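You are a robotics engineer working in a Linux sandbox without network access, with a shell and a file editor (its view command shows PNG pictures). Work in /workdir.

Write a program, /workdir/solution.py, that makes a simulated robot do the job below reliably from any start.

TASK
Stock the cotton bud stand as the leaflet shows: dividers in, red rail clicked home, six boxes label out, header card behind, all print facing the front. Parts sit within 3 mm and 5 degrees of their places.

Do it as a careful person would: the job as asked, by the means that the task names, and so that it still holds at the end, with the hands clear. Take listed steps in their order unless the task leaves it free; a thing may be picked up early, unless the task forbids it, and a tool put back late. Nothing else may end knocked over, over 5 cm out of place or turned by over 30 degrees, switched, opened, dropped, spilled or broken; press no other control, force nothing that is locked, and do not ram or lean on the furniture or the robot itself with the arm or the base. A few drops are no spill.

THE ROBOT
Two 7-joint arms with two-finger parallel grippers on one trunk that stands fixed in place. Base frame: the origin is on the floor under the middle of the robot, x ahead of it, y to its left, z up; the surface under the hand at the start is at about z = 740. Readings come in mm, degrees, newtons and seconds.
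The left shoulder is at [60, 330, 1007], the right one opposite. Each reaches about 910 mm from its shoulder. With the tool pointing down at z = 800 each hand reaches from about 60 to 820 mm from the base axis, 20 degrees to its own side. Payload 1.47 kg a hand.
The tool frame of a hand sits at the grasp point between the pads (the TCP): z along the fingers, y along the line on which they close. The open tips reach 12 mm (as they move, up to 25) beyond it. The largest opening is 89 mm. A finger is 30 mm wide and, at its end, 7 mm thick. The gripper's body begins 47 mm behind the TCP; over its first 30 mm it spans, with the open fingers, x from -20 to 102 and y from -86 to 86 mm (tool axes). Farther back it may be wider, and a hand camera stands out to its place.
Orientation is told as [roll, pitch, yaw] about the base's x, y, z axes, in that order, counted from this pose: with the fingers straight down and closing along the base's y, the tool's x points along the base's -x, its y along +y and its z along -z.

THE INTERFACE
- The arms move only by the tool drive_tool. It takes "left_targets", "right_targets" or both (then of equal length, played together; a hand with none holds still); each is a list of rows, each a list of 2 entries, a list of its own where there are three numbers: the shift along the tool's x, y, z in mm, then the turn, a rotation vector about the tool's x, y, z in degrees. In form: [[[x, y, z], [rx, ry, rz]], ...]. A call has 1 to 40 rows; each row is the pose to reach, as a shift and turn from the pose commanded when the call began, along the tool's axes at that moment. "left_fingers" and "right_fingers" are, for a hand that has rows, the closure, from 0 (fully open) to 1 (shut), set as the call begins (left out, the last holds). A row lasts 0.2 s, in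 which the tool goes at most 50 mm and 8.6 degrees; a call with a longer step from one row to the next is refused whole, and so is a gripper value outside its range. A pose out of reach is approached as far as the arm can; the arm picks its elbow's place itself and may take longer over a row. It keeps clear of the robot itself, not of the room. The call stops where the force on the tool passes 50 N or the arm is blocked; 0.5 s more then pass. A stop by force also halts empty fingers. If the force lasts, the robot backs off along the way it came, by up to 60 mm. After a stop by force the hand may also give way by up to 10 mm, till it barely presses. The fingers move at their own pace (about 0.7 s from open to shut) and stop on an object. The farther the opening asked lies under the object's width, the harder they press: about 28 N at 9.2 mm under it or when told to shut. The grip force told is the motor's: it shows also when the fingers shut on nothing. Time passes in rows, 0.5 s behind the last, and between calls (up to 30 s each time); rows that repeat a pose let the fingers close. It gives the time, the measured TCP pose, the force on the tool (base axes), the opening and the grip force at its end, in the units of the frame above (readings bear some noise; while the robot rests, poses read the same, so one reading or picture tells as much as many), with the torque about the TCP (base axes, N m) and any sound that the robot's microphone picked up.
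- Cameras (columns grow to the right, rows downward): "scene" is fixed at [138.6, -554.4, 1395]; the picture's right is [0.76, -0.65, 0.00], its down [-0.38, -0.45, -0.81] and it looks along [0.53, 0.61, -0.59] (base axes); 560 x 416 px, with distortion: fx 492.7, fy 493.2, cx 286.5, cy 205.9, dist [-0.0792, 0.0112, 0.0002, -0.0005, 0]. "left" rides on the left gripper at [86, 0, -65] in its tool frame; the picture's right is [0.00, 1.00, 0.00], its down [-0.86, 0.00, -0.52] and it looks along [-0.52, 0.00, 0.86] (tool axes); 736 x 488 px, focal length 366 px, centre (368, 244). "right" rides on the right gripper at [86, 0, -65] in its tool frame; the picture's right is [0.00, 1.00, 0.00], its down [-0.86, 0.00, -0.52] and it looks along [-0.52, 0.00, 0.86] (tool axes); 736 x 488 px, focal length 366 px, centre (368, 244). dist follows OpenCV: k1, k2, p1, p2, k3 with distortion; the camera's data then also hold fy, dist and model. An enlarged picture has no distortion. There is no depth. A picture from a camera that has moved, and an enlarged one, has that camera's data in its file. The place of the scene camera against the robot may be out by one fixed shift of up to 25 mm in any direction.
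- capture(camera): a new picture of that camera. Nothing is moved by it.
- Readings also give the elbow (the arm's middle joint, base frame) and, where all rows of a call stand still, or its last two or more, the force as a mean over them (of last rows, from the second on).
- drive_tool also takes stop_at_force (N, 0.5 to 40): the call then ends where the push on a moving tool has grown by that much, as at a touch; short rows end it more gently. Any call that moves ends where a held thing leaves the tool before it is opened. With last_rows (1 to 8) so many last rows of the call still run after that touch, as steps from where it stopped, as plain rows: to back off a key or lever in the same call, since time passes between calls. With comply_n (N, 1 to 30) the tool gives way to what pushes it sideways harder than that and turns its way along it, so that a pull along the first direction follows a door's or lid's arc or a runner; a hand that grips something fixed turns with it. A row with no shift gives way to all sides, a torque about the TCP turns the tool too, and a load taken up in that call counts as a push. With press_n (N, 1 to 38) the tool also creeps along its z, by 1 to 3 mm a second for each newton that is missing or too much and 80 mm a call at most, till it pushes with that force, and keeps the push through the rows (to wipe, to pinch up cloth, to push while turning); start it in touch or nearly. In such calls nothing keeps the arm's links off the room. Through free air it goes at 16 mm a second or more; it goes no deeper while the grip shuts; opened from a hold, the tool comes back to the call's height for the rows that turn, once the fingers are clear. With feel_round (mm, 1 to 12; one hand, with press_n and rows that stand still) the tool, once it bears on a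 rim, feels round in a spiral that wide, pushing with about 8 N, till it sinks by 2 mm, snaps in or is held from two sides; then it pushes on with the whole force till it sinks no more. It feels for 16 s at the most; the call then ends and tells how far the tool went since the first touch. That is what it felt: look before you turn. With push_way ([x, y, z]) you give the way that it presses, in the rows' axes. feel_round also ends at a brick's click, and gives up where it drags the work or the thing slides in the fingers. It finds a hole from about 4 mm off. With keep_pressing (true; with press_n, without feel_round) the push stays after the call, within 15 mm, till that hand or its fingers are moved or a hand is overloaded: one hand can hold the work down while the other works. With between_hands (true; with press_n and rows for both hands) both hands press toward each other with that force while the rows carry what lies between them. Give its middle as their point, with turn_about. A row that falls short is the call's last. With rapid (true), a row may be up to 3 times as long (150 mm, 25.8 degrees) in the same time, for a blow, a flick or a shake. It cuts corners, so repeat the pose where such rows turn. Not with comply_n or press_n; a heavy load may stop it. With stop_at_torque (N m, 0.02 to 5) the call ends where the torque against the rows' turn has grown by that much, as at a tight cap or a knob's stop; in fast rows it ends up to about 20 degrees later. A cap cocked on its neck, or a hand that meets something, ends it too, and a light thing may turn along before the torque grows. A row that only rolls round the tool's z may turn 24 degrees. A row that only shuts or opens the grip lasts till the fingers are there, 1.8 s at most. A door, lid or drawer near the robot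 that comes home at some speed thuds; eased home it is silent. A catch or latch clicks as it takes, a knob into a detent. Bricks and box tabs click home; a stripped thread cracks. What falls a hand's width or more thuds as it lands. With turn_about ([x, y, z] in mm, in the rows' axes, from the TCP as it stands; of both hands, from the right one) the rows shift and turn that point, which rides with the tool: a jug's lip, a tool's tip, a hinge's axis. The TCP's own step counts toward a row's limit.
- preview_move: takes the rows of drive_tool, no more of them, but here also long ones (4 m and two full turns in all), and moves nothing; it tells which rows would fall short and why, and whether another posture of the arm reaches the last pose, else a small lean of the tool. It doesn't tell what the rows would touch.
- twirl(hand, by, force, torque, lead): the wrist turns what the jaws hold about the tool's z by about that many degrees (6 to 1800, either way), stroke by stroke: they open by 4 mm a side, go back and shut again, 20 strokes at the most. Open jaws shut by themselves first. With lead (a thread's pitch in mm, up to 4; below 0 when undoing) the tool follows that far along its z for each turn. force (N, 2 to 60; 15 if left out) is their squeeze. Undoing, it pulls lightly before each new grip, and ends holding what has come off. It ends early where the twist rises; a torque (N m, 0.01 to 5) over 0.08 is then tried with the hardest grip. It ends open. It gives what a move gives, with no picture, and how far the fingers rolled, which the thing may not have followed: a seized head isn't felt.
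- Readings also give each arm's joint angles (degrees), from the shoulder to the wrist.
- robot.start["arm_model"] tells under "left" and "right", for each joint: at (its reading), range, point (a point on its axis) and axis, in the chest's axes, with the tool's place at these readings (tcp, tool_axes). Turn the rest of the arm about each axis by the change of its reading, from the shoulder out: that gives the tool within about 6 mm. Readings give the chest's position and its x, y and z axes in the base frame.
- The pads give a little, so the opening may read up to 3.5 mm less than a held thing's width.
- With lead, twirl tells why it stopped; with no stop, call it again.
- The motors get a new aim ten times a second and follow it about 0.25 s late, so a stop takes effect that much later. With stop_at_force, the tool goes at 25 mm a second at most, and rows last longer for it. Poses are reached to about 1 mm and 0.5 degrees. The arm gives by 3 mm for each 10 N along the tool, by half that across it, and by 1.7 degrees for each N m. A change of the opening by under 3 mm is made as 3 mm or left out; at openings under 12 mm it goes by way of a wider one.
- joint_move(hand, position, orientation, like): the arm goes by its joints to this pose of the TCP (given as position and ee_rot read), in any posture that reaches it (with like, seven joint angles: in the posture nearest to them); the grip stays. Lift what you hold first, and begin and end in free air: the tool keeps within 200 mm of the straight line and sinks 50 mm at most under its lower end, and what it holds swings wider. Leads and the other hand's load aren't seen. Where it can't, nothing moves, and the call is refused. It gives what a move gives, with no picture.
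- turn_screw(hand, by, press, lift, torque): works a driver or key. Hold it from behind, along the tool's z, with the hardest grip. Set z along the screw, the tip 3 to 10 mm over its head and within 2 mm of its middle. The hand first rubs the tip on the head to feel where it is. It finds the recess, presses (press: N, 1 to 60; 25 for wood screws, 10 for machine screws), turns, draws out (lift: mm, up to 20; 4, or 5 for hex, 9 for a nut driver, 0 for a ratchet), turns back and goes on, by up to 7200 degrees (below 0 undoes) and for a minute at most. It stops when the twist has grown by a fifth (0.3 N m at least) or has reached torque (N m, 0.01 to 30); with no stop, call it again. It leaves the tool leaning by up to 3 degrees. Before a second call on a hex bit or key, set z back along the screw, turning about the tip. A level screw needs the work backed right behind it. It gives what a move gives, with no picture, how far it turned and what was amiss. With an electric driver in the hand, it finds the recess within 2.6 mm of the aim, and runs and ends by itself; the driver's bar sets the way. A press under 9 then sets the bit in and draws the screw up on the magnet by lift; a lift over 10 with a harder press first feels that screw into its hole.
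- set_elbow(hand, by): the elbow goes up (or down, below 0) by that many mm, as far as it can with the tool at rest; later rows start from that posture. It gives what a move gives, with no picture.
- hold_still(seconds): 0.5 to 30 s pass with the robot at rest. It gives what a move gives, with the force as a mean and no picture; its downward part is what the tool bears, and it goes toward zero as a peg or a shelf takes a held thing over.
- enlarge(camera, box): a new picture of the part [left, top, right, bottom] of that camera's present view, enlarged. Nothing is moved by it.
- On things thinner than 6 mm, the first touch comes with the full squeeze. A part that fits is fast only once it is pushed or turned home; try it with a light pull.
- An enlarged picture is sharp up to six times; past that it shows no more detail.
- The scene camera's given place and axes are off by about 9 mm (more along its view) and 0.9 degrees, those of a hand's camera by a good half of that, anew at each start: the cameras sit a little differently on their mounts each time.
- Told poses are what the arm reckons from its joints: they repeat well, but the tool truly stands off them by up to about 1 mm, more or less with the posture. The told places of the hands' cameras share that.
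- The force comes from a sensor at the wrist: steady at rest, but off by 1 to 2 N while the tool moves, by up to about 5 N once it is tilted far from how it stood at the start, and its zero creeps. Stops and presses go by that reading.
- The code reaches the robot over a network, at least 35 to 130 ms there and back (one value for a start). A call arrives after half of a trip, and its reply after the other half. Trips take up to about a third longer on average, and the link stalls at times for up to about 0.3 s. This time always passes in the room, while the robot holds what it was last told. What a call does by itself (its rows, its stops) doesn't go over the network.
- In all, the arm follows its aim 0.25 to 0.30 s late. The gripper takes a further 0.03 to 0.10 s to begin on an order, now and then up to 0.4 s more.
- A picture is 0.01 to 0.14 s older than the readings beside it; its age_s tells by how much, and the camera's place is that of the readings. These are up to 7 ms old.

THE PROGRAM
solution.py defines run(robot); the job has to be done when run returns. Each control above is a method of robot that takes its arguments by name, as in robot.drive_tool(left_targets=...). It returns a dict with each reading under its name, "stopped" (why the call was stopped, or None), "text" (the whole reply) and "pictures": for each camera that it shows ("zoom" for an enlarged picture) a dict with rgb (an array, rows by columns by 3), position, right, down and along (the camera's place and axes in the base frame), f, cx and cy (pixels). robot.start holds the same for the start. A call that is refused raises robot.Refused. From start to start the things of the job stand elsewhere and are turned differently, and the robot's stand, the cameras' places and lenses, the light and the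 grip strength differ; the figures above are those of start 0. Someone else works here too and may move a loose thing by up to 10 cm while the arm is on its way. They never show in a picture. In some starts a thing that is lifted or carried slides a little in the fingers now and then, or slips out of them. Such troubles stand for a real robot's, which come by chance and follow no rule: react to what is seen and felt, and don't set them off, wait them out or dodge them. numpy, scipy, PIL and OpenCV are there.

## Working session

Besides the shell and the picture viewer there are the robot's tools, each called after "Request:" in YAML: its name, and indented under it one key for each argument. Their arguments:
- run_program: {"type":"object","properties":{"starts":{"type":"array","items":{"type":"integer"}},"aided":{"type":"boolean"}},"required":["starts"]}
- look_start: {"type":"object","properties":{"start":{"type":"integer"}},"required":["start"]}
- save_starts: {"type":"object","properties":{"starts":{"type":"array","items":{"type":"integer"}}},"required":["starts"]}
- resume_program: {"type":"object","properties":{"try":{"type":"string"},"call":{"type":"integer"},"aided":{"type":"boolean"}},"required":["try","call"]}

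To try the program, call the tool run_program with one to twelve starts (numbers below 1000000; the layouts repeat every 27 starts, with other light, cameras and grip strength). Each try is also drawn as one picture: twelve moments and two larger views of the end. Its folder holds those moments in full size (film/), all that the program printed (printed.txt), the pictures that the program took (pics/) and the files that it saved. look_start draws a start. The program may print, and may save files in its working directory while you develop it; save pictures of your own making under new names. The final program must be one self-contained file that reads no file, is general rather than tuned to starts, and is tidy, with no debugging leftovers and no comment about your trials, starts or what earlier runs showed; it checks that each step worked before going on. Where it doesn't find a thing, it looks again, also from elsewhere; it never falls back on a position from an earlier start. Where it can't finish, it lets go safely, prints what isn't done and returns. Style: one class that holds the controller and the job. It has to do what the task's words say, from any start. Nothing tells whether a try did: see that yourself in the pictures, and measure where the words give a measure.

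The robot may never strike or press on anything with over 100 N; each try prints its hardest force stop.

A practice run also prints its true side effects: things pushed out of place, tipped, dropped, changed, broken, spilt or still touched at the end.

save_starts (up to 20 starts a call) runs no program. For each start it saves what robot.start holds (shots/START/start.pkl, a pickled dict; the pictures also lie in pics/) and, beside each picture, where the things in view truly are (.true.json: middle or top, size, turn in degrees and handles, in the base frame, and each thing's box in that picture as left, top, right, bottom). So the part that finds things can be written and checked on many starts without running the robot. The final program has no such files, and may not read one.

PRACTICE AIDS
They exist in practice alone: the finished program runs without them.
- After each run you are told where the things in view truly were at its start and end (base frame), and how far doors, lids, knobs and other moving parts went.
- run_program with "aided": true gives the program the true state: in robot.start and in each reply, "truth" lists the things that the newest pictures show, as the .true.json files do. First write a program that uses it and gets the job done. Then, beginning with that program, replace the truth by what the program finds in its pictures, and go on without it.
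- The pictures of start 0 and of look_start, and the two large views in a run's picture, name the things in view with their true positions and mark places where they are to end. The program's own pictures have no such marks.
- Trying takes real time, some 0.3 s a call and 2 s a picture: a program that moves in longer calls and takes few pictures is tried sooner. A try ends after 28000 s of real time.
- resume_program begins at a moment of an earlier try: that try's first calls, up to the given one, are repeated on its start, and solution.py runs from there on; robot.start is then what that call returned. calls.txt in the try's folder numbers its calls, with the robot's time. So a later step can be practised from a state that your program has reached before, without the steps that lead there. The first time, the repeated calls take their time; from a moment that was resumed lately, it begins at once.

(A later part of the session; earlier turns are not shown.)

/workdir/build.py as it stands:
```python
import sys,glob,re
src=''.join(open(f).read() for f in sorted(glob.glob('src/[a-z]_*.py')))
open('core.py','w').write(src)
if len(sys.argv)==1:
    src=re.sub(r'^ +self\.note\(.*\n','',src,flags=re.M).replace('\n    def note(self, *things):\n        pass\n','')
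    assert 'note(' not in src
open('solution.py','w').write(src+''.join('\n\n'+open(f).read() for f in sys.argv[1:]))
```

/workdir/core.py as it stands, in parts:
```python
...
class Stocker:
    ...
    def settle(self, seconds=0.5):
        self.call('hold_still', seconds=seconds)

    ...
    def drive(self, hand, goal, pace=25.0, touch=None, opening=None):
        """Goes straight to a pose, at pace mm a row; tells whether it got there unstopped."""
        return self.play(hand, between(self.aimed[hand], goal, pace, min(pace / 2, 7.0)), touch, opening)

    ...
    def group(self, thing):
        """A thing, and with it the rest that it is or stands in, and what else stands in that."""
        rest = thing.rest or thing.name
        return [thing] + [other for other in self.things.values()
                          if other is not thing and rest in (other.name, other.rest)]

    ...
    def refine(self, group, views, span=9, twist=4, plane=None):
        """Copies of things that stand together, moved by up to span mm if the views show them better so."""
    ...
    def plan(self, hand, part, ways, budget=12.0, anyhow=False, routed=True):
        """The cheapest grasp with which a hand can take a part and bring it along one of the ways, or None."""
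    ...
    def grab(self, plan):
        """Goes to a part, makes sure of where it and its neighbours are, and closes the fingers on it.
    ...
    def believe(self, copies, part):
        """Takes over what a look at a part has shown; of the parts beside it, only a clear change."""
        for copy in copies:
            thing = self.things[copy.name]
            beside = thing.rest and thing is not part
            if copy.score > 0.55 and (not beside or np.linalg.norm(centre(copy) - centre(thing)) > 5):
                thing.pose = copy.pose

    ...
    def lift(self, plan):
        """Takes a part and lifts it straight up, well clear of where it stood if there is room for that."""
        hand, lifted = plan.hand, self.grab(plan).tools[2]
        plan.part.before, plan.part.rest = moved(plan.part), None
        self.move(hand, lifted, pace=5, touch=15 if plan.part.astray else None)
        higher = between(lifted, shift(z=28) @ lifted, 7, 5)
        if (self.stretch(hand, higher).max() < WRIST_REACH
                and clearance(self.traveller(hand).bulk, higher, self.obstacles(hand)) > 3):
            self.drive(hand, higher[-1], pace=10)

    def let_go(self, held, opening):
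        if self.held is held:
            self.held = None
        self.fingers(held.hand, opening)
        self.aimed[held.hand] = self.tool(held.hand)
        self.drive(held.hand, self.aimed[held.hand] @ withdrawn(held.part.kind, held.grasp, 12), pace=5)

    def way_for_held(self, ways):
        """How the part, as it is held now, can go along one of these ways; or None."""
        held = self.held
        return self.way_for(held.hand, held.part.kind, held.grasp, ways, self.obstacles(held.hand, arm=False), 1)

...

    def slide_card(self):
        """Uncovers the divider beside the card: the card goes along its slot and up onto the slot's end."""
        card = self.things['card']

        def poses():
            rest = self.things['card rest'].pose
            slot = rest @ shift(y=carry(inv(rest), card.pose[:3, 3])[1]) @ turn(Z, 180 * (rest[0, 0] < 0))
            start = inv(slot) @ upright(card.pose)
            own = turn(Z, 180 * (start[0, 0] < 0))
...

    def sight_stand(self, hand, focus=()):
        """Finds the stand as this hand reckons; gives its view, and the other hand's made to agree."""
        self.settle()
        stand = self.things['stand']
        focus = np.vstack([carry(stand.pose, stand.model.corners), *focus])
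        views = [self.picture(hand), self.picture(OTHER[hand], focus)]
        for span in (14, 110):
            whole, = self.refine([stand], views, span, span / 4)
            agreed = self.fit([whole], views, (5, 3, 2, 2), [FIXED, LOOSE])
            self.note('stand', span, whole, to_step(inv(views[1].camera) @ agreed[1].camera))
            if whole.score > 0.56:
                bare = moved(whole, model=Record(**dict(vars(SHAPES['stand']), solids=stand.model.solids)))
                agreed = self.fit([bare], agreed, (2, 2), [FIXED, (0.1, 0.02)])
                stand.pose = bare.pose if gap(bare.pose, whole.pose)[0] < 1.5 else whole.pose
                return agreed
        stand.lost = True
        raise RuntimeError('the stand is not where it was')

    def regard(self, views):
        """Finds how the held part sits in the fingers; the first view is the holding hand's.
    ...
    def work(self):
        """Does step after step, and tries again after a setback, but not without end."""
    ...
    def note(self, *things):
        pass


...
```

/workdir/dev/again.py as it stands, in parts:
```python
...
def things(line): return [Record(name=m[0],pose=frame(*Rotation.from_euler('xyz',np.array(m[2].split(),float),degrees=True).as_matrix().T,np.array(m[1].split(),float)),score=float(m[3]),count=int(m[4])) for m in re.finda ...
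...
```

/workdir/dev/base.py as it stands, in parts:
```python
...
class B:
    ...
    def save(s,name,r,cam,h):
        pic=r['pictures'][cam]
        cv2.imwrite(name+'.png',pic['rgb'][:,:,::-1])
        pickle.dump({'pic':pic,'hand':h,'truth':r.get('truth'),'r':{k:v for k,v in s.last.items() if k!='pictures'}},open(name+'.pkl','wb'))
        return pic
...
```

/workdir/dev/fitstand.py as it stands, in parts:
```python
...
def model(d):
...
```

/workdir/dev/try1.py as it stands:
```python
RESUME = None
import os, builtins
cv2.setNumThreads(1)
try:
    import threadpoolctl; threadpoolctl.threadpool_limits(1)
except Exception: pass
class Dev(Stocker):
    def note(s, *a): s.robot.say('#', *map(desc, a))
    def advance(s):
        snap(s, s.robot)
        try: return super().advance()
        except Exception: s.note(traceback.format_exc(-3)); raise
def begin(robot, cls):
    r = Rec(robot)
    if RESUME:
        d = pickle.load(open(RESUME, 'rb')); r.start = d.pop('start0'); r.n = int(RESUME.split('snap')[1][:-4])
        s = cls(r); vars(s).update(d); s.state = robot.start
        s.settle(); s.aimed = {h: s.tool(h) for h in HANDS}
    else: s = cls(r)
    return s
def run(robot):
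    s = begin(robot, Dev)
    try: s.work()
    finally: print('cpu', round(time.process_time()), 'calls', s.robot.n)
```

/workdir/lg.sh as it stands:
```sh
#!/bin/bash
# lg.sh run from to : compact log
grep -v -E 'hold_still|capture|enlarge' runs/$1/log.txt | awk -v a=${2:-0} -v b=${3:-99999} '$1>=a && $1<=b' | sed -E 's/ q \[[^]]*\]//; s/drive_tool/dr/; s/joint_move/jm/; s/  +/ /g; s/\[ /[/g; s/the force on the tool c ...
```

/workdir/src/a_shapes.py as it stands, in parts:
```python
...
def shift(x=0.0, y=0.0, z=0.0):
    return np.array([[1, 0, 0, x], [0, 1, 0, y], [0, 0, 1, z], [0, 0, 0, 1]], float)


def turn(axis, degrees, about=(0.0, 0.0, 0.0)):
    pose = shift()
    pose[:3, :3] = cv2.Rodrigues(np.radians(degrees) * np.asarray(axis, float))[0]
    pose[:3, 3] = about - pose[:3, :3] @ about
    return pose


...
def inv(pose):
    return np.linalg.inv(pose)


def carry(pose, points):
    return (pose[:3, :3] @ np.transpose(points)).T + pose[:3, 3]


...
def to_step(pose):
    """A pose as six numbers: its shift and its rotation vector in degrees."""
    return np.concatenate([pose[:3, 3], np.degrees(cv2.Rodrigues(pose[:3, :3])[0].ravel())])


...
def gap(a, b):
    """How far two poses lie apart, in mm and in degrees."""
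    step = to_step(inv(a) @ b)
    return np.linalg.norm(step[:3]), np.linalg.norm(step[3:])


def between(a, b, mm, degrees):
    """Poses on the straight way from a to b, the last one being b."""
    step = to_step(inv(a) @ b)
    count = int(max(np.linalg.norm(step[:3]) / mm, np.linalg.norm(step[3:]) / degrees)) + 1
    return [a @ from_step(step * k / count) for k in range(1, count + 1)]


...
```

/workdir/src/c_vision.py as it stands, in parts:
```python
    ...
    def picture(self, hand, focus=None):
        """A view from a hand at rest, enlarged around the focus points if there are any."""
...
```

View /workdir/runs/056_start174/film.png

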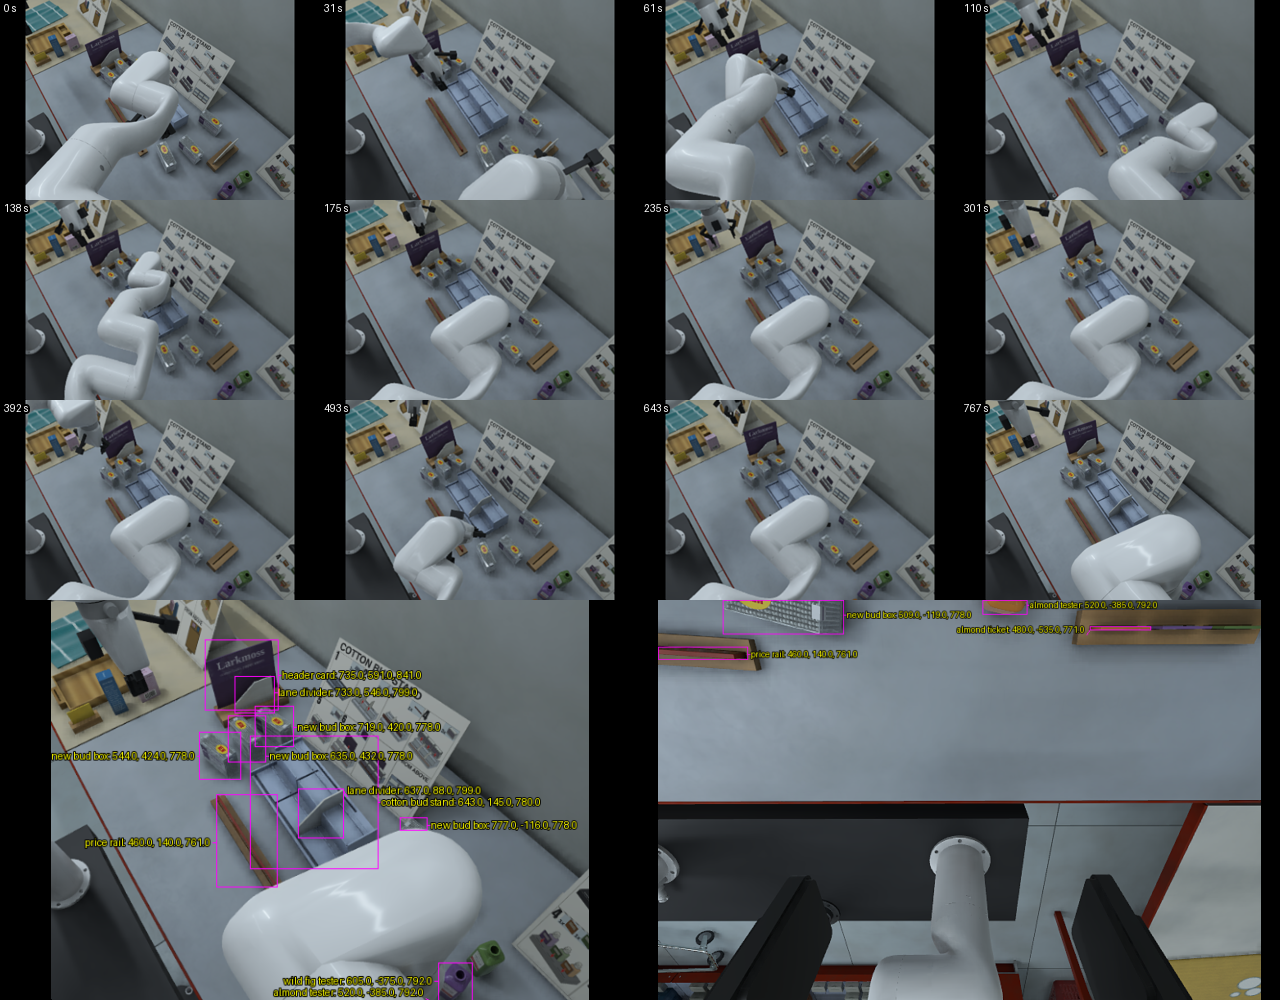

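```bash
cd /workdir && python -c "
from PIL import Image,ImageDraw
ns=['111_left','126_left','127_zoom','134_left','143_left','146_left','158_left','275_left','296_left','309_left','323_left','338_left']
im=Image.new('RGB',(3*490,4*325))
for i,n in enumerate(ns):
    a=Image.open(f'runs/056_start174/pics/{n}.png').convert('RGB').resize((490,325));ImageDraw.Draw(a).text((4,4),n,fill='yellow');im.paste(a,(i%3*490,i//3*325))
im.save('m.png')"
```

```text
(no output)
```

View /workdir/m.png

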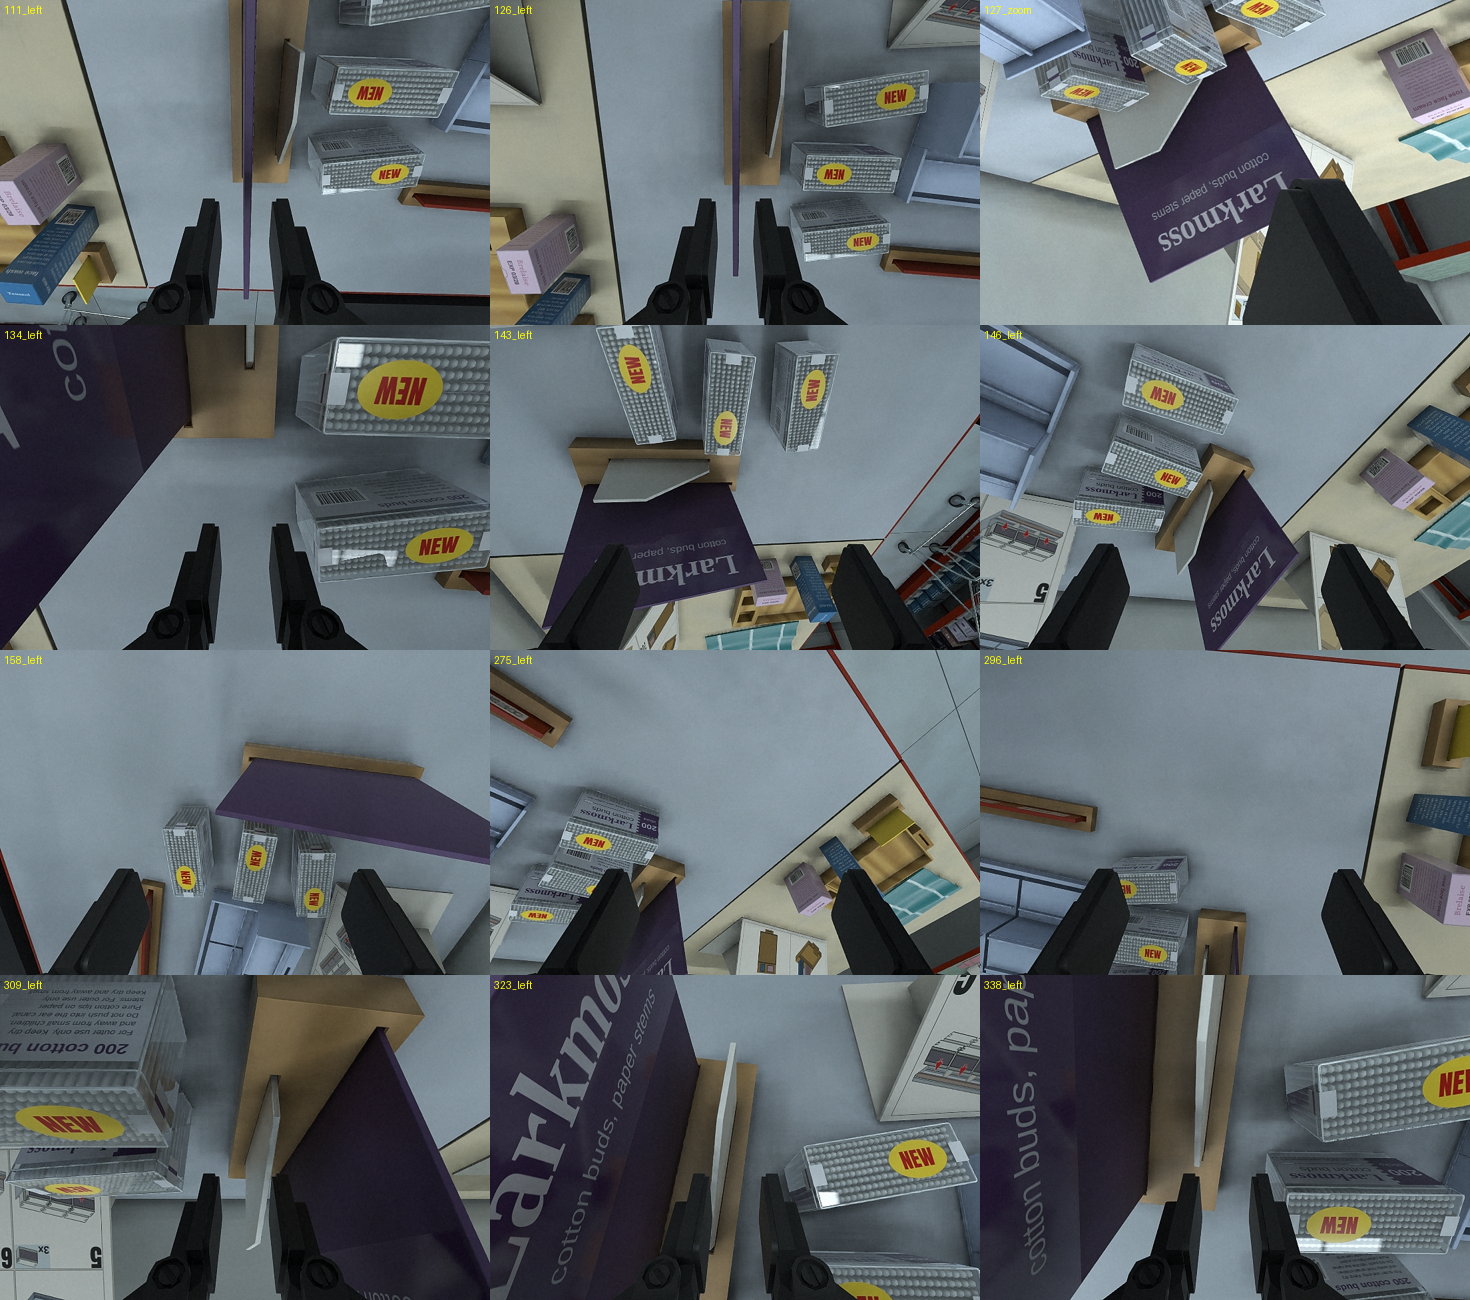

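```bash
cd /workdir && sed -n 90,104p runs/056_start174/calls.txt | tr '\n' '|'; echo; W=170 ./lg.sh 060_start174 87 101; cat > solution.py <<'E'
def run(robot):
    s = robot.start
    print([s[k] for k in ('left_position', 'left_ee_rot', 'left_wrist_force', 'left_ft_torque', 'left_grip_width', 'left_grip_force', 'stopped')])
    robot.capture(camera='left'); robot.capture(camera='right'); robot.capture(camera='scene')
E
```

```text
90 175.2 s capture|91 176.3 s drive_tool|92 180.2 s drive_tool|93 181.8 s drive_tool|94 183.1 s drive_tool|95 186.9 s drive_tool|96 192.1 s drive_tool|97 193.1 s drive_tool|98 194.3 s drive_tool|99 195.8 s drive_tool|100 197.2 s drive_tool|101 200.1 s drive_tool|102 201.2 s hold_still|103 201.3 s capture|104 201.4 s enlarge|
88 # close look [card [606.9 564.1 745.7] [0.5 0. 1.3] s=0.78 n=54] [card rest [608. 543.4 739.8] [0. -0. 1.4] s=0.91 n=50] [left divider [606.5 524. 745.6] [0.3 -0.1 1.3
89 dr left t 175.4 [607.5, 564.3, 980.1] [0.0, 0.3, -178.7] F [-0.2, -0.4, 0.4] w 24.0 0.1 
90 dr left t 179.2 [606.8, 563.9, 917.9] [0.0, 0.2, -178.7] F [0.1, -0.4, 0.6] w 24.0 0.0 
91 dr left t 180.9 [607.0, 564.3, 918.3] [-0.2, 0.1, -178.6] F [0.0, 0.7, 0.9] w 4.0 25.4 
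92 dr left t 182.1 [607.4, 564.5, 926.4] [0.0, -0.1, -178.6] F [-0.2, 0.1, -0.2] w 4.0 25.6 
93 dr left t 186.0 [564.3, 563.2, 946.2] [0.1, 14.5, -178.6] F [0.1, 0.0, 0.1] w 4.0 25.1 
94 dr left t 191.1 [671.1, 565.6, 946.2] [0.2, 14.4, -178.6] F [-0.6, 0.0, -0.1] w 4.0 25.2 
95 dr left t 192.7 [671.4, 565.9, 939.1] [0.2, 14.5, -178.6] F [0.0, -0.5, 0.2] w 4.0 25.9 
96 dr left t 194.1 [671.4, 565.9, 939.1] [0.2, 14.5, -178.6] F [-0.1, -0.6, 0.6] w 18.0 0.1 
97 dr left t 197.0 [657.4, 565.1, 991.1] [0.2, 14.5, -178.6] F [0.1, -0.4, -0.1] w 18.0 0.1 
100 # slid [card [714.5 568. 770.5] [0.1 -14.7 1.5] s=0.93 n=64] [-0.11 1.41 -1.15 0.09 -0.26 0.17]
100 # plan left divider left 3.14 34 4 [-33.19 0. 61. 173.87 0. 46.59]
101 dr left t 200.5 [657.4, 565.1, 991.3] [0.2, 14.5, -178.6] F [0.1, -0.4, 0.0] w 24.0 0.0 
```

Request:
resume_program:
  try: "056_start174"
  call: 96

```text
start 174: the program ran to its end; ended at 192 s after 3 calls; force stops 0; side effects: bs header is still touched; picture: runs/061_start174/film.png
truly, at the start (base frame, mm): cotton bud stand middle [643.0, 145.0, 780.0], turned -96.0 degrees; lane divider middle [608.0, 525.0, 798.0], turned 1.0 degrees; lane divider middle [712.0, -262.0, 798.0], turned 1.0 degrees; header card middle [607.0, 565.0, 841.0], turned 1.0 degrees; new bud box middle [544.0, 424.0, 778.0], turned -81.0 degrees; new bud box middle [635.0, 432.0, 778.0], turned 90.0 degrees; new bud box middle [719.0, 420.0, 778.0], turned -80.0 degrees; new bud box middle [509.0, -119.0, 778.0], turned 76.0 degrees; new bud box middle [614.0, -157.0, 778.0], turned -89.0 degrees; new bud box middle [777.0, -116.0, 778.0], turned -84.0 degrees; price rail middle [460.0, 140.0, 761.0], turned -94.0 degrees; large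 wash carton middle [400.0, 828.0, 807.0], turned -96.0 degrees; price card middle [290.0, 830.0, 776.0], turned 180.0 degrees; price card rest middle [290.0, 830.0, 751.0], turned -180.0 degrees; rail rest middle [460.0, 140.0, 747.0], turned -94.0 degrees; almond tester middle [520.0, -385.0, 792.0], turned -10.0 degrees
truly, at the end (base frame, mm): cotton bud stand middle [643.0, 145.0, 780.0], turned -96.0 degrees; lane divider middle [711.0, 525.0, 798.0], turned 1.0 degrees; lane divider middle [637.0, 88.0, 799.0], turned -6.0 degrees; header card middle [700.0, 566.0, 852.0], turned 1.0 degrees; new bud box middle [544.0, 424.0, 778.0], turned -81.0 degrees; new bud box middle [635.0, 432.0, 778.0], turned 90.0 degrees; new bud box middle [719.0, 420.0, 778.0], turned -80.0 degrees; new bud box middle [509.0, -119.0, 778.0], turned 76.0 degrees; new bud box middle [614.0, -157.0, 778.0], turned -89.0 degrees; new bud box middle [777.0, -116.0, 778.0], turned -84.0 degrees; price rail middle [460.0, 140.0, 761.0], turned -94.0 degrees; card rest middle [711.0, 545.0, 755.0], turned 1.0 degrees; small cream carton middle [500.0, 830.0, 785.0], turned -177.0 degrees; large wash carton middle [400.0, 828.0, 807.0], turned -96.0 degrees; almond tester middle [520.0, -385.0, 792.0], turned -10.0 degrees; wild fig tester middle [605.0, -375.0, 792.0], turned -78.0 degrees
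[[666.0, 564.7, 946.0], [0.0, 14.3, -178.8], [-0.1, -0.2, -0.1], [0.09, 0.0, 0.01], 4.0, 25.4, "stopped in row 22 (left hand): the force on the tool changed by as much as was asked; the commanded pose now lies on the row's line, as far along as the tool got"]
```

Request:
resume_program:
  try: "056_start174"
  call: 95

```text
start 174: the program ran to its end; ended at 187 s after 3 calls; force stops 0; side effects: bs header is still touched; picture: runs/062_start174/film.png
truly, at the start (base frame, mm): cotton bud stand middle [643.0, 145.0, 780.0], turned -96.0 degrees; lane divider middle [608.0, 525.0, 798.0], turned 1.0 degrees; lane divider middle [712.0, -262.0, 798.0], turned 1.0 degrees; header card middle [607.0, 565.0, 841.0], turned 1.0 degrees; new bud box middle [544.0, 424.0, 778.0], turned -81.0 degrees; new bud box middle [635.0, 432.0, 778.0], turned 90.0 degrees; new bud box middle [719.0, 420.0, 778.0], turned -80.0 degrees; new bud box middle [509.0, -119.0, 778.0], turned 76.0 degrees; new bud box middle [614.0, -157.0, 778.0], turned -89.0 degrees; new bud box middle [777.0, -116.0, 778.0], turned -84.0 degrees; price rail middle [460.0, 140.0, 761.0], turned -94.0 degrees; large wash carton middle [400.0, 828.0, 807.0], turned -96.0 degrees; price card middle [290.0, 830.0, 776.0], turned 180.0 degrees; price card rest middle [290.0, 830.0, 751.0], turned -180.0 degrees; rail rest middle [460.0, 140.0, 747.0], turned -94.0 degrees; almond tester middle [520.0, -385.0, 792.0], turned -10.0 degrees
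truly, at the end (base frame, mm): cotton bud stand middle [643.0, 145.0, 780.0], turned -96.0 degrees; lane divider middle [608.0, 523.0, 798.0], turned 1.0 degrees; lane divider middle [637.0, 88.0, 799.0], turned -6.0 degrees; header card middle [599.0, 564.0, 852.0], turned 1.0 degrees; new bud box middle [544.0, 424.0, 778.0], turned -81.0 degrees; new bud box middle [635.0, 432.0, 778.0], turned 90.0 degrees; new bud box middle [719.0, 420.0, 778.0], turned -80.0 degrees; new bud box middle [509.0, -119.0, 778.0], turned 76.0 degrees; new bud box middle [614.0, -157.0, 778.0], turned -89.0 degrees; new bud box middle [777.0, -116.0, 778.0], turned -84.0 degrees; price rail middle [460.0, 140.0, 761.0], turned -94.0 degrees; card rest middle [607.0, 543.0, 755.0], turned 1.0 degrees; small cream carton middle [500.0, 830.0, 785.0], turned -177.0 degrees; large wash carton middle [400.0, 828.0, 807.0], turned -96.0 degrees; almond tester middle [520.0, -385.0, 792.0], turned -10.0 degrees; wild fig tester middle [605.0, -375.0, 792.0], turned -78.0 degrees
[[564.8, 562.9, 946.0], [0.0, 14.3, -178.7], [-0.2, 0.2, -0.3], [0.13, -0.04, 0.03], 4.0, 25.4, None]
```

```bash
cd /workdir && grep -h "# slid \[" runs/0[45]*/log.txt | sed -E 's/.*s=([0-9.]+) n=([0-9]+)\] \[(.*)\]/\1 \2 \3/' > /tmp/sl.txt; python -c "
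import numpy as np
a=np.loadtxt('/tmp/sl.txt');np.set_printoptions(precision=2,suppress=True,linewidth=200)
print(len(a));print(np.percentile(a,[0,2,10,50,90,98,100],axis=0));print(a[a[:,0]<0.7])"; cat src/c_vision.py | sed -n 1,75p
```

```text
100
[[  0.82  46.    -2.94  -2.2   -2.77  -0.51  -0.82  -0.47]
 [  0.84  47.98  -1.5   -0.87  -1.83  -0.42  -0.57  -0.21]
 [  0.87  52.9   -0.53  -0.07  -1.59  -0.13  -0.37  -0.07]
 [  0.91  65.     0.22   1.72  -0.59   0.11  -0.19   0.22]
 [  0.93  90.     1.12   3.08   0.14   0.48  -0.01   0.65]
 [  0.94 103.     2.23   3.91   1.24   0.9    0.18   1.34]
 [  0.95 104.     6.81   4.11   2.79   1.36   0.35   1.4 ]]
[]

    # ---- Pictures ----

    def picture(self, hand, focus=None):
        """A view from a hand at rest, enlarged around the focus points if there are any."""
        tool = self.tool(hand)
        if focus is None:
            shot = self.robot.capture(camera=hand)['pictures'][hand]
        else:
            lens = self.robot.start['pictures'][hand]
            plain = Record(camera=tool @ self.mount[hand], f=lens['f'], centre=(lens['cx'], lens['cy']))
            pixels, size = self.project(plain, focus)[0], np.array(lens['rgb'].shape[1::-1])
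            half = size / 2 * np.clip((np.ptp(pixels, axis=0) / size).max() * 1.2, 0.2, 1)
            middle = np.clip((pixels.min(0) + pixels.max(0)) / 2, half, size - half)
            box = np.r_[middle - half, middle + half].round().astype(int).tolist()
            shot = self.robot.enlarge(camera=hand, box=box)['pictures']['zoom']
        white = self.white.setdefault(hand, np.median(shot['rgb'].reshape(-1, 3), axis=0) + 1)
        other = OTHER[hand]
        hands = [gripper(self.opening(hand)).solids[:9] @ inv(tool),
                 gripper(self.opening(other)).solids @ inv(self.tool(other))]
        return Record(hand=hand, tool=tool, camera=tool @ self.mount[hand], f=shot['f'],
                      centre=np.array([shot['cx'], shot['cy']]) - 0.5,
                      image=(shot['rgb'] / white).astype(np.float32),
                      hands=np.vstack(hands) - (0, 0, 0, 2.0), maps={})

    def look(self, hand, target, eye, spin=0):
        self.aim(hand, np.asarray(target, float), np.asarray(eye, float), spin)
        self.settle()
        return self.picture(hand)

    @staticmethod
    def project(view, points):
        """The pixels of points, and their depths."""
        seen = (points - view.camera[:3, 3]) @ view.camera[:3, :3]
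        depth = np.maximum(seen[..., 2], 1)
        return seen[..., :2] / depth[..., None] * view.f + view.centre, depth

    @staticmethod
    def framed(view, pixels, border=4):
        return ((pixels > border) & (pixels < np.array(view.image.shape[1::-1]) - border - 1)).all(-1)

    def screens(self, group):
        """The solids of all known things that are not in a group."""
        names = [thing.name for thing in group]
        return solids_of(thing for thing in self.things.values() if not thing.lost and thing.name not in names)

    def sight(self, thing, view, solids, stride=1):
        """The edge points of a thing that no solid hides, and how each should look in the view.

        Where both faces of an edge show well, the one that looks more upward is the brighter one;
        but not on a dark thing.
        """
        model, eye, axes = thing.model, view.camera[:3, 3], thing.pose[:3, :3]
        local, sides, colour = model.points[::stride], model.sides[::stride], model.colour[::stride]
        slant = (sides * unit(carry(inv(thing.pose), eye) - local)[:, None]).sum(2).min(1)[:, None]
        crease, across = slant > 0, sides[:, 1] - sides[:, 0]
        fall = np.sign((-across @ axes[2]).round(1)) * (colour != DARK).any(1)
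        outward = np.where(crease, across * fall[:, None], model.outward[::stride])
        points = carry(thing.pose, local)
        (pixels, along, across), (depth, _, _) = self.project(view, points + 0.1 * np.array(
            [0 * local, model.along[::stride], outward]) @ axes.T)
        along, across, least = along - pixels, across - pixels, 0.015 * view.f / depth
        normal = unit(along[:, ::-1] * (-1, 1))
        facing = (normal * across).sum(1)
        keep = (depth > 20) & (np.linalg.norm(along, axis=1) > least) & (np.abs(facing) > least)
        keep[keep] = ~hidden(points[keep], eye, solids)
        return Record(local=local[keep], points=points[keep], pixels=pixels[keep],
                      normal=(normal * np.sign(facing)[:, None])[keep], ridge=model.ridge[::stride][keep],
                      colour=np.where(crease, GREY * (slant > 0.06), colour)[keep])

    @staticmethod
    def match(view, seen, reach):
        """Looks for each edge point within reach pixels across its edge: offsets and strengths."""
        steps = np.arange(-reach - 3, reach + 3.1, 0.5)
        across = seen.pixels[:, None] + seen.normal[:, None] * steps[:, None]
```

```bash
cd /workdir && export OMP_NUM_THREADS=1 OPENBLAS_NUM_THREADS=1; python - <<'E'
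from dev.sub import *
between('f','''        self.grab(plan)
        *steps, last = poses()''','    def sight_stand(self, hand, focus=()):','''        self.grab(plan)
        raised, tilted, slid, last = poses()
        self.drive('left', raised @ plan.grasp.tool, pace=3, touch=4)
        for pose in [tilted] + between(tilted, slid, 30, 5):
            self.steer(pose)
        self.drive('left', last @ self.held.grasp.tool, pace=1.5, touch=3)
        self.let_go(self.held, 18)
        card.pose, card.slack = last, card.slack + (0, 0, 1.5, 0, 2, 0)
        views = self.card_views()
        seen, = self.refine([card], views[1:], 24, 8, last @ turn(X, 90))
        self.note('slid', seen, to_step(inv(last) @ seen.pose))
        card.lost = seen.score < 0.55
        if not card.lost and gap(seen.pose, last)[0] > 5:
            card.pose = seen.pose
        self.believe(self.refine(self.group(card), views[:1], 4, 2), card)
        if card.lost:
            raise RuntimeError('the card did not stay on the end of its slot')

''')
sub('f','''    def slide_card(self):''','''    def card_views(self):
        self.settle()
        card = self.things['card']
        return [self.picture('left'), self.picture('right', carry(card.pose, card.model.corners))]

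    def steer(self, pose):
        """Brings the held card to a pose in its rest; again if it gives way in the fingers, and higher if it catches."""
        card = self.held.part
        for _ in range(4):
            there = self.drive('left', pose @ self.held.grasp.tool, pace=4, touch=4)
            grasp, reckoned = self.held.grasp, carry(card.pose, card.model.corners)
            with suppress(RuntimeError):
                self.regard(self.card_views())
            if np.abs(carry(card.pose, card.model.corners) - reckoned).max() < 5:
                self.held.grasp = grasp
                if there:
                    return
                self.drive('left', shift(z=4) @ self.aimed['left'], pace=2)
                pose = shift(z=4) @ pose

    def slide_card(self):''')
E
grep -n "suppress" src/a_shapes.py; sed -n 75,230p src/c_vision.py
```

```text
11:from contextlib import suppress
        across = seen.pixels[:, None] + seen.normal[:, None] * steps[:, None]
        along = seen.normal[:, None, ::-1] * (-1, 1)
        profile = np.mean([cv2.remap(view.image, (across + k * along).astype(np.float32), None,
                                     cv2.INTER_CUBIC, borderMode=cv2.BORDER_REPLICATE)
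                           for k in (-1.5, 0, 1.5)], axis=0)
        slope = -2 * ndimage.gaussian_filter1d(profile, 1.4, axis=1, order=1, mode='nearest')
        bend = -5 * ndimage.gaussian_filter1d(profile, 1.8, axis=1, order=2, mode='nearest')
        signed = (np.where(seen.ridge[:, None, None], bend, slope) * seen.colour[:, None]).sum(2)
        response = np.where(seen.colour.any(1)[:, None], signed, np.sqrt((slope ** 2).mean(2)))
        response /= 0.3 + 0.7 * profile.mean((1, 2))[:, None]
        before, here, after = response[:, 4:-6], response[:, 5:-5], response[:, 6:-4]
        steps = steps[5:-5]
        peaks = np.where((here >= before) & (here > after) & (here > 0), here, 0)
        best = np.argmax(np.sqrt(peaks) * np.exp(-0.5 * (steps / reach) ** 2), axis=1)
        a, b, c, strength = (v[np.arange(len(best)), best] for v in (before, here, after, peaks))
        offset = steps[best] + np.clip(0.25 * (a - c) / np.minimum(a - 2 * b + c, -1e-6), -0.5, 0.5)
        return offset, strength

    def fit(self, things, views, reaches=(5, 3, 2, 2), loose=None, hints=None):
        """Moves things, and a little the cameras, till the things' edges lie on those in the views.

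        Each thing comes with its slack: the spread of six small steps about its pivot. Loose is
        the same for each camera. With hints, one for each view of how the things seem moved in it,
        a step common to all cameras is sought too. Gives the views with their cameras moved. Each
        thing's score is then the share of its visible edge points that were found.
        """
        loose = [(0.3, 0.06)] * len(views) if loose is None else loose
        spread = np.concatenate([thing.slack for thing in things] + [np.repeat(s, 3) for s in loose]
                                + [np.repeat((8, 1) if hints else (1e-4, 1e-4), 3)])
        steps = np.zeros((len(things) + len(views) + 1, 6))
        origins, cameras = [thing.pose @ shift(*thing.pivot) for thing in things], [v.camera for v in views]
        views = [Record(**vars(view)) for view in views]
        for view, step, hint in zip(views, steps[len(things):], hints or ()):
            step[:] = to_step(inv(hint @ view.camera) @ view.camera)
            view.camera = inv(hint) @ view.camera
        others = self.screens(things)
        for reach in reaches:
            solids = np.vstack([others, solids_of(things)])
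            pairs = []
            for (i, thing), (j, view) in product(enumerate(things), enumerate(views)):
                seen = self.sight(thing, view, np.vstack([solids, view.hands]))
                inside = self.framed(view, seen.pixels)
                if inside.any():
                    seen = Record(**{key: value[inside] for key, value in vars(seen).items()})
                    offset, strength = self.match(view, seen, reach)
                    pairs.append(Record(i=i, j=j, seen=seen, strength=strength,
                                        goal=seen.pixels + seen.normal * offset[:, None]))
            for _ in range(3):
                normal, right = np.diag(spread ** -2.0), -steps.ravel() / spread ** 2
                for pair in pairs:
                    thing, view = things[pair.i], views[pair.j]
                    point = carry(inv(view.camera) @ thing.pose, pair.seen.local)
                    flat, n = point[:, :2] / point[:, 2:], pair.seen.normal
                    pair.miss = ((pair.goal - view.centre - flat * view.f) * n).sum(1)
                    pair.leeway = np.maximum(0.45 * view.f / point[:, 2], 1)
                    pull = np.column_stack([n, -(flat * n).sum(1)]) * view.f / point[:, 2:]
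                    own = pull @ view.camera[:3, :3].T @ thing.pose[:3, :3]
                    rows = np.zeros((len(n), len(steps), 6))
                    rows[:, pair.i] = np.c_[own, np.radians(np.cross(pair.seen.local - thing.pivot, own))]
                    rows[:, -1] = rows[:, len(things) + pair.j] = -np.c_[pull, np.radians(np.cross(point, pull))]
                    rows = rows.reshape(len(n), -1)
                    weight = np.clip(pair.strength / 0.08 - 0.2, 0, 1) / (1 + (pair.miss * 4 / reach) ** 2)
                    normal += rows.T @ (rows * weight[:, None])
                    right += rows.T @ (pair.miss * weight)
                steps += np.linalg.solve(normal, right).reshape(-1, 6)
                for thing, origin, step in zip(things, origins, steps):
                    thing.pose = origin @ from_step(step) @ shift(*-thing.pivot)
                for view, camera, step in zip(views, cameras, steps[len(things):]):
                    view.common = from_step(steps[-1])
                    view.camera = camera @ view.common @ from_step(step)
        for i, thing in enumerate(things):
            found = [(p.strength > 0.02) & (np.abs(p.miss) < p.leeway) for p in pairs if p.i == i]
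            thing.count = sum(map(len, found))
            thing.score = sum(map(np.sum, found)) / (thing.count + 5)
        return views

    def printed(self, thing, views):
        """Above zero if the views show a thing's print where it should be, below zero if it is missing."""
        total, solids = 0.0, np.vstack([self.screens([thing]), solids_of([thing])])
        for view, mark in product(views, thing.model.prints):
            points, eye = carry(thing.pose, mark.points), view.camera[:3, 3]
            pixels = self.project(view, points)[0]
            shown = self.framed(view, pixels) & ~hidden(points, eye, np.vstack([solids, view.hands]))
            shown = shown.reshape(2, -1).all(0)
            if shown.any() and unit(eye - points[0]) @ thing.pose[:3, :3] @ mark.normal > 0.2:
                u, v = pixels.reshape(2, -1, 2)[:, shown].round().astype(int).T
                on, off = view.image[v, u].mean(0)
                contrast = (on - off) @ mark.colour / (0.1 + (on + off).mean() / 2)
                total += shown.mean() * (np.clip(contrast / 0.14, 0, 2) - 1)
        return total

    def right_way_round(self, thing, views, doubt=0.45):
        """A thing's pose, turned over if its print speaks for that by more than the doubt."""
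        poses = [thing.pose @ turn(axis, 180, thing.model.middle) for axis in (0 * X, Z, X, Y)]
        return poses[np.argmax([self.printed(moved(thing, pose=pose), views) - doubt * (pose is not poses[0])
                                for pose in poses])]

    @staticmethod
    def edge_maps(view, colour, blur):
        """For twelve directions, how near each pixel lies to an edge of that colour and direction, up to 120."""
        key = tuple(colour), blur
        if key not in view.maps:
            smooth = cv2.GaussianBlur(view.image, (0, 0), 0.8)
            light = 0.3 + 0.7 * cv2.blur(smooth.mean(2), (7, 7))
            channel = smooth @ (colour if np.any(colour) else GREY).astype(np.float32)
            du, dv = (cv2.Sobel(channel, -1, *order) / -8 / light for order in ((1, 0), (0, 1)))
            maps = []
            for angle in np.radians(np.arange(12) * 30):
                c, s = float(np.cos(angle)), float(np.sin(angle))
                facing = du * c + dv * s
                strength = (facing if np.any(colour) else np.abs(facing)) - np.abs(du * s - dv * c)
                strength = np.clip(strength / 0.05 - 0.1, 0, 1)
                strength = cv2.dilate(strength, np.ones((2 * (blur // 2) + 1,) * 2, np.uint8))
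                strength = cv2.GaussianBlur(strength, (0, 0), blur * 0.5)
                maps.append(strength - 0.7 * cv2.blur(strength, (8 * blur + 9,) * 2))
            view.maps[key] = (np.array(maps) * 120).round().astype(np.int8)
        return view.maps[key]

    def scan(self, things, views, plane, places, angles, step, solids=np.zeros((0, 8, 4))):
        """Tries things as one group at many places and angles in a plane.

        Gives, for the best angles at the best places, a score and the move that brings them there.
        """
        found, middle = [], places.mean(0)
        offsets = (places - middle) @ plane[:3, :2].T
        for angle in angles:
            group = [moved(thing, plane @ shift(*middle) @ turn(Z, angle) @ inv(plane)) for thing in things]
            blocking = np.vstack([solids_of(group), solids])
            total, inside, count = np.zeros(len(places)), np.zeros(len(places)), 0
            for thing, view in product(group, views):
                stride = round(np.sqrt(len(thing.model.points)) / 5)
                seen = self.sight(thing, view, np.vstack([blocking, view.hands]), stride)
                range_to = np.linalg.norm(carry(plane, (*middle, 0)) - view.camera[:3, 3])
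                blur = min((1, 2, 3, 5, 8), key=lambda b: abs(b - 0.7 * step * view.f / range_to))
                x, y, z = (np.float32(carry(inv(view.camera), seen.points).T[..., None])
                           + np.float32((offsets @ view.camera[:3, :3]).T[:, None]))
                scale, (rows, columns) = np.float32(view.f) / np.maximum(z, 1), view.image.shape[:2]
                u, v = ((w * scale + np.float32(c + 0.5)).astype(np.int32) for w, c in zip((x, y), view.centre))
                framed = (u > 4) & (u < columns - 5) & (v > 4) & (v < rows - 5)
                way = np.round(np.degrees(np.arctan2(*seen.normal.T[::-1])) / 30).astype(np.int32) % 12
                cells = ((way[:, None] * rows + v) * columns + u) * framed
                for colour in set(map(tuple, seen.colour)):
                    own = (seen.colour == colour).all(1)
                    total += (self.edge_maps(view, np.array(colour), blur).take(cells[own]) * framed[own]).sum(0)
                inside += framed.sum(0)
                count += len(way)
            scores = total / np.maximum(inside, 0.5 * count + 1)
            best = np.argmax(scores)
            found.append((scores[best], plane @ shift(*places[best]) @ turn(Z, angle) @ inv(plane)))
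        scores = np.array([score for score, _ in found])
        peaks = scores == ndimage.maximum_filter1d(scores, 5, mode='nearest')
        return sorted((hit for hit, peak in zip(found, peaks) if peak), key=lambda hit: -hit[0])[:3]
```

```bash
cd /workdir && ls runs/060_start174/snap*|tr '\n' ' '; cat dev/slid.py; cat > /tmp/t174a.py <<'E'
exec(open('/workdir/dev/try1.py').read().replace('RESUME = None', "RESUME = '/workdir/runs/060_start174/snap79.pkl'"))
def run(robot):
    s = begin(robot, Dev)
    grab, drive = s.grab, s.drive
    def fake(plan):
        s.held = Record(hand='left', part=plan.part, askew=False, grasp=plan.grasp); del s.grab
        def once(*a, **k): del s.drive
        s.drive = once
    s.grab = fake
    s.slide_card()
    s.advance()
E
python build.py dev/rec.py /tmp/t174a.py
```

```text
runs/060_start174/snap0.pkl runs/060_start174/snap135.pkl runs/060_start174/snap172.pkl runs/060_start174/snap197.pkl runs/060_start174/snap224.pkl runs/060_start174/snap251.pkl runs/060_start174/snap289.pkl runs/060_start174/snap320.pkl runs/060_start174/snap367.pkl runs/060_start174/snap404.pkl runs/060_start174/snap411.pkl runs/060_start174/snap48.pkl runs/060_start174/snap79.pkl class Slid(Dev):
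    def lift(s, plan):
        super().lift(plan)
        rng = np.random.default_rng(int(abs(s.robot.start['left_position'][0]) * 10) + s.robot.n)
        if s.held and rng.random() < 0.5:
            d = rng.uniform(25, 45); tool = s.tool(s.held.hand)
            s.held.part.pose = shift(z=d) @ s.held.part.pose
            s.held.grasp = Record(**dict(vars(s.held.grasp), tool=inv(s.held.part.pose) @ tool))
            s.note('DROP belief', s.held.part.name, d)
def run(robot):
    s = begin(robot, Slid)
    try: s.work()
    finally: print('cpu', round(time.process_time()), 'calls', s.robot.n)
```

Request:
resume_program:
  try: "056_start174"
  call: 95
  aided: true

```text
start 174: the program ran to its end; ended at 275 s after 66 calls; force stops 0; side effects: none; picture: runs/063_start174/film.png
truly, at the start (base frame, mm): cotton bud stand middle [643.0, 145.0, 780.0], turned -96.0 degrees; lane divider middle [608.0, 525.0, 798.0], turned 1.0 degrees; lane divider middle [712.0, -262.0, 798.0], turned 1.0 degrees; header card middle [607.0, 565.0, 841.0], turned 1.0 degrees; new bud box middle [544.0, 424.0, 778.0], turned -81.0 degrees; new bud box middle [635.0, 432.0, 778.0], turned 90.0 degrees; new bud box middle [719.0, 420.0, 778.0], turned -80.0 degrees; new bud box middle [509.0, -119.0, 778.0], turned 76.0 degrees; new bud box middle [614.0, -157.0, 778.0], turned -89.0 degrees; new bud box middle [777.0, -116.0, 778.0], turned -84.0 degrees; price rail middle [460.0, 140.0, 761.0], turned -94.0 degrees; large wash carton middle [400.0, 828.0, 807.0], turned -96.0 degrees; price card middle [290.0, 830.0, 776.0], turned 180.0 degrees; price card rest middle [290.0, 830.0, 751.0], turned -180.0 degrees; rail rest middle [460.0, 140.0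, 747.0], turned -94.0 degrees; almond tester middle [520.0, -385.0, 792.0], turned -10.0 degrees
truly, at the end (base frame, mm): cotton bud stand middle [643.0, 145.0, 780.0], turned -96.0 degrees; lane divider middle [647.0, 202.0, 799.0], turned -6.0 degrees; lane divider middle [637.0, 88.0, 799.0], turned -6.0 degrees; header card middle [688.0, 567.0, 863.0], turned 2.0 degrees; new bud box middle [544.0, 424.0, 778.0], turned -81.0 degrees; new bud box middle [635.0, 432.0, 778.0], turned 90.0 degrees; new bud box middle [719.0, 420.0, 778.0], turned -80.0 degrees; new bud box middle [509.0, -119.0, 778.0], turned 76.0 degrees; new bud box middle [614.0, -157.0, 778.0], turned -89.0 degrees; new bud box middle [777.0, -116.0, 778.0], turned -84.0 degrees; price rail middle [460.0, 140.0, 761.0], turned -94.0 degrees; rail rest middle [460.0, 140.0, 747.0], turned -94.0 degrees; leaflet middle [890.0, 174.0, 873.0], turned -86.0 degrees; card rest middle [607.0, 543.0, 755.0], turned 2.0 degrees; almond tester middle [520.0, -385.0, 792.0], turned -10.0 degrees; wild fig tester middle [605.0, -375.0, 792.0], turned -78.0 degrees
```

```bash
cd /workdir && W=230 ./lg.sh 063_start174 79 112 | sed -E 's/\[stand[^n]*n=[0-9]+\]//' | grep -v "hold_still\|capture\|enlarge" | cut -c1-170; cat > /tmp/t174b.py <<'E'
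exec(open('/workdir/dev/try1.py').read().replace('RESUME = None', "RESUME = '/workdir/runs/060_start174/snap79.pkl'"))
def run(robot):
    s = begin(robot, Dev)
    card = s.things['card']; rest = s.things['card rest'].pose
    card.pose = shift(714.5, 566, 771) @ turn(Z, 1.4) @ turn(Y, -14.5); card.slack = card.slack + (0, 0, 1.5, 0, 2, 0)
    card.lost = True; s.setbacks = 1
    adv = s.advance
    s.advance = lambda: adv() or s.slots[1].sits is not None
    s.work()
E
python build.py dev/rec.py /tmp/t174b.py
```

```text
81 dr left t 189.7 [564.4, 562.7, 945.7] [-0.1, 14.9, -178.7] F [-0.4, -0.4, -0.2] w 4.0 25.6 
84 # measured  [card [611.6 564.2 757.1] [0.1 -6.7 1.4] s=0.89 n=80] [-2.96 -0.15 -21.73 0. 8.19 0.05]
85 dr left t 193.6 [535.4, 562.4, 959.7] [0.0, 22.8, -178.5] F [0.0, -0.2, 0.1] w 4.0 25.0 
88 # measured  [card [607.8 564.2 779.4] [-0. -14.6 1.7] s=0.89 n=76] [0.17 -0.03 0.13 0. -0.04 0.02]
89 dr left t 197.2 [561.9, 563.3, 960.3] [0.1, 22.8, -178.5] F [-0.2, -0.7, -0.2] w 4.0 25.7 
92 # measured  [card [634.7 564.9 779.7] [-0.1 -14.7 1.7] s=0.90 n=83] [0.12 -0.04 -0.09 0. -0.08 0.06]
93 dr left t 200.9 [588.3, 563.9, 960.0] [0.1, 22.8, -178.4] F [-0.2, -0.4, -0.1] w 4.0 25.1 
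96 # measured  [card [661.4 565.4 779.8] [-0.1 -14.7 1.7] s=0.91 n=88] [0.61 -0.04 0.1 0. -0.1 0.07]
97 dr left t 204.5 [615.7, 564.9, 960.1] [0.0, 22.8, -178.5] F [0.2, -0.4, 0.1] w 4.0 25.1 
100 # measured  [card [688.1 566.8 779.8] [-0.1 -14.6 1.7] s=0.92 n=90] [0.3 -0.01 0.16 0. -0.04 0.04]
101 dr left t 208.2 [642.1, 565.1, 960.4] [0.0, 22.8, -178.5] F [-0.1, -0.3, -0.1] w 4.0 25.7 
104 # measured  [card [714.4 566.9 780.4] [-0. -14.6 1.7] s=0.91 n=87] [0.08 -0.03 0.48 0. 0.04 0.01]
105 dr left t 211.4 [641.8, 565.7, 952.9] [0.1, 22.8, -178.4] F [0.0, -0.5, 0.0] w 4.0 25.7 
106 dr left t 212.8 [641.8, 565.8, 952.8] [0.1, 22.8, -178.4] F [0.0, -0.4, 0.2] w 18.0 0.0 
107 dr left t 215.7 [620.7, 565.2, 1002.8] [0.1, 22.8, -178.4] F [0.0, -0.5, 0.3] w 18.0 0.1 
110 # slid [card [713.6 569.2 770.5] [0.1 -14.4 1.6] s=0.93 n=64] [-0.71 2.08 -1.1 0.11 0.03 0.18]
110 # plan left divider left 3.14 34 4 [-33.19 0. 61. 173.87 0. 46.59]
111 dr left t 220.0 [620.7, 565.1, 1002.5] [0.1, 22.8, -178.4] F [0.3, -0.1, 0.2] w 24.0 0.1 
112 dr left t 222.0 [621.1, 535.0, 1002.6] [0.1, 22.8, -178.4] F [-0.2, 0.0, 0.6] w 24.0 0.0 
```

Request:
resume_program:
  try: "056_start174"
  call: 102
  aided: true

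```text
start 174: the program crashed; ended at 207 s after 3 calls; force stops 0; side effects: none; picture: runs/064_start174/film.png
truly, at the start (base frame, mm): cotton bud stand middle [643.0, 145.0, 780.0], turned -96.0 degrees; lane divider middle [608.0, 525.0, 798.0], turned 1.0 degrees; lane divider middle [712.0, -262.0, 798.0], turned 1.0 degrees; header card middle [607.0, 565.0, 841.0], turned 1.0 degrees; new bud box middle [544.0, 424.0, 778.0], turned -81.0 degrees; new bud box middle [635.0, 432.0, 778.0], turned 90.0 degrees; new bud box middle [719.0, 420.0, 778.0], turned -80.0 degrees; new bud box middle [509.0, -119.0, 778.0], turned 76.0 degrees; new bud box middle [614.0, -157.0, 778.0], turned -89.0 degrees; new bud box middle [777.0, -116.0, 778.0], turned -84.0 degrees; price rail middle [460.0, 140.0, 761.0], turned -94.0 degrees; large wash carton middle [400.0, 828.0, 807.0], turned -96.0 degrees; price card middle [290.0, 830.0, 776.0], turned 180.0 degrees; price card rest middle [290.0, 830.0, 751.0], turned -180.0 degrees; rail rest middle [460.0, 140.0, 747.0], turned -94.0 degrees; almond tester middle [520.0, -385.0, 792.0], turned -10.0 degrees
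truly, at the end (base frame, mm): cotton bud stand middle [643.0, 145.0, 780.0], turned -96.0 degrees; lane divider middle [711.0, 525.0, 798.0], turned 1.0 degrees; lane divider middle [637.0, 88.0, 799.0], turned -6.0 degrees; header card middle [710.0, 569.0, 841.0], turned 1.0 degrees; new bud box middle [544.0, 424.0, 778.0], turned -81.0 degrees; new bud box middle [635.0, 432.0, 778.0], turned 90.0 degrees; new bud box middle [719.0, 420.0, 778.0], turned -80.0 degrees; new bud box middle [509.0, -119.0, 778.0], turned 76.0 degrees; new bud box middle [614.0, -157.0, 778.0], turned -89.0 degrees; new bud box middle [777.0, -116.0, 778.0], turned -84.0 degrees; price rail middle [460.0, 140.0, 761.0], turned -94.0 degrees; card rest middle [711.0, 545.0, 755.0], turned 1.0 degrees; almond tester middle [520.0, -385.0, 792.0], turned -10.0 degrees; small cream carton middle [500.0, 830.0, 785.0], turned -177.0 degrees; wild fig tester middle [605.0, -375.0, 792.0], turned -78.0 degrees; rail rest middle [460.0, 140.0, 747.0], turned -94.0 degrees
Traceback (most recent call last):
  File "solution.py", line 2375, in run
    s.work()
    ~~~~~~^^
  File "solution.py", line 2314, in work
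    if self.advance():
       ~~~~~~~~~~~~^^
  File "solution.py", line 2374, in <lambda>
    s.advance = lambda: adv() or s.slots[1].sits is not None
                        ~~~^^
  File "<string>", line 10, in advance
  File "solution.py", line 2364, in snap
    pickle.dump(dict({k: v for k, v in vars(s).items() if k not in ('robot', 'troubles', 'note', 'state', 'dropping', 'draw_stand')}, start0=r.start, **more), open(f'snap{r.n}.pkl', 'wb'))
    ~~~~~~~~~~~^^^^^^^^^^^^^^^^^^^^^^^^^^^^^^^^^^^^^^^^^^^^^^^^^^^^^^^^^^^^^^^^^^^^^^^^^^^^^^^^^^^^^^^^^^^^^^^^^^^^^^^^^^^^^^^^^^^^^^^^^^^^^^^^^^^^^^^^^^^^^^^^^^^^^^^^^^^^^^^^^^^^^^^^^^^^^
AttributeError: Can't get local object 'run.<locals>.<lambda>'
```

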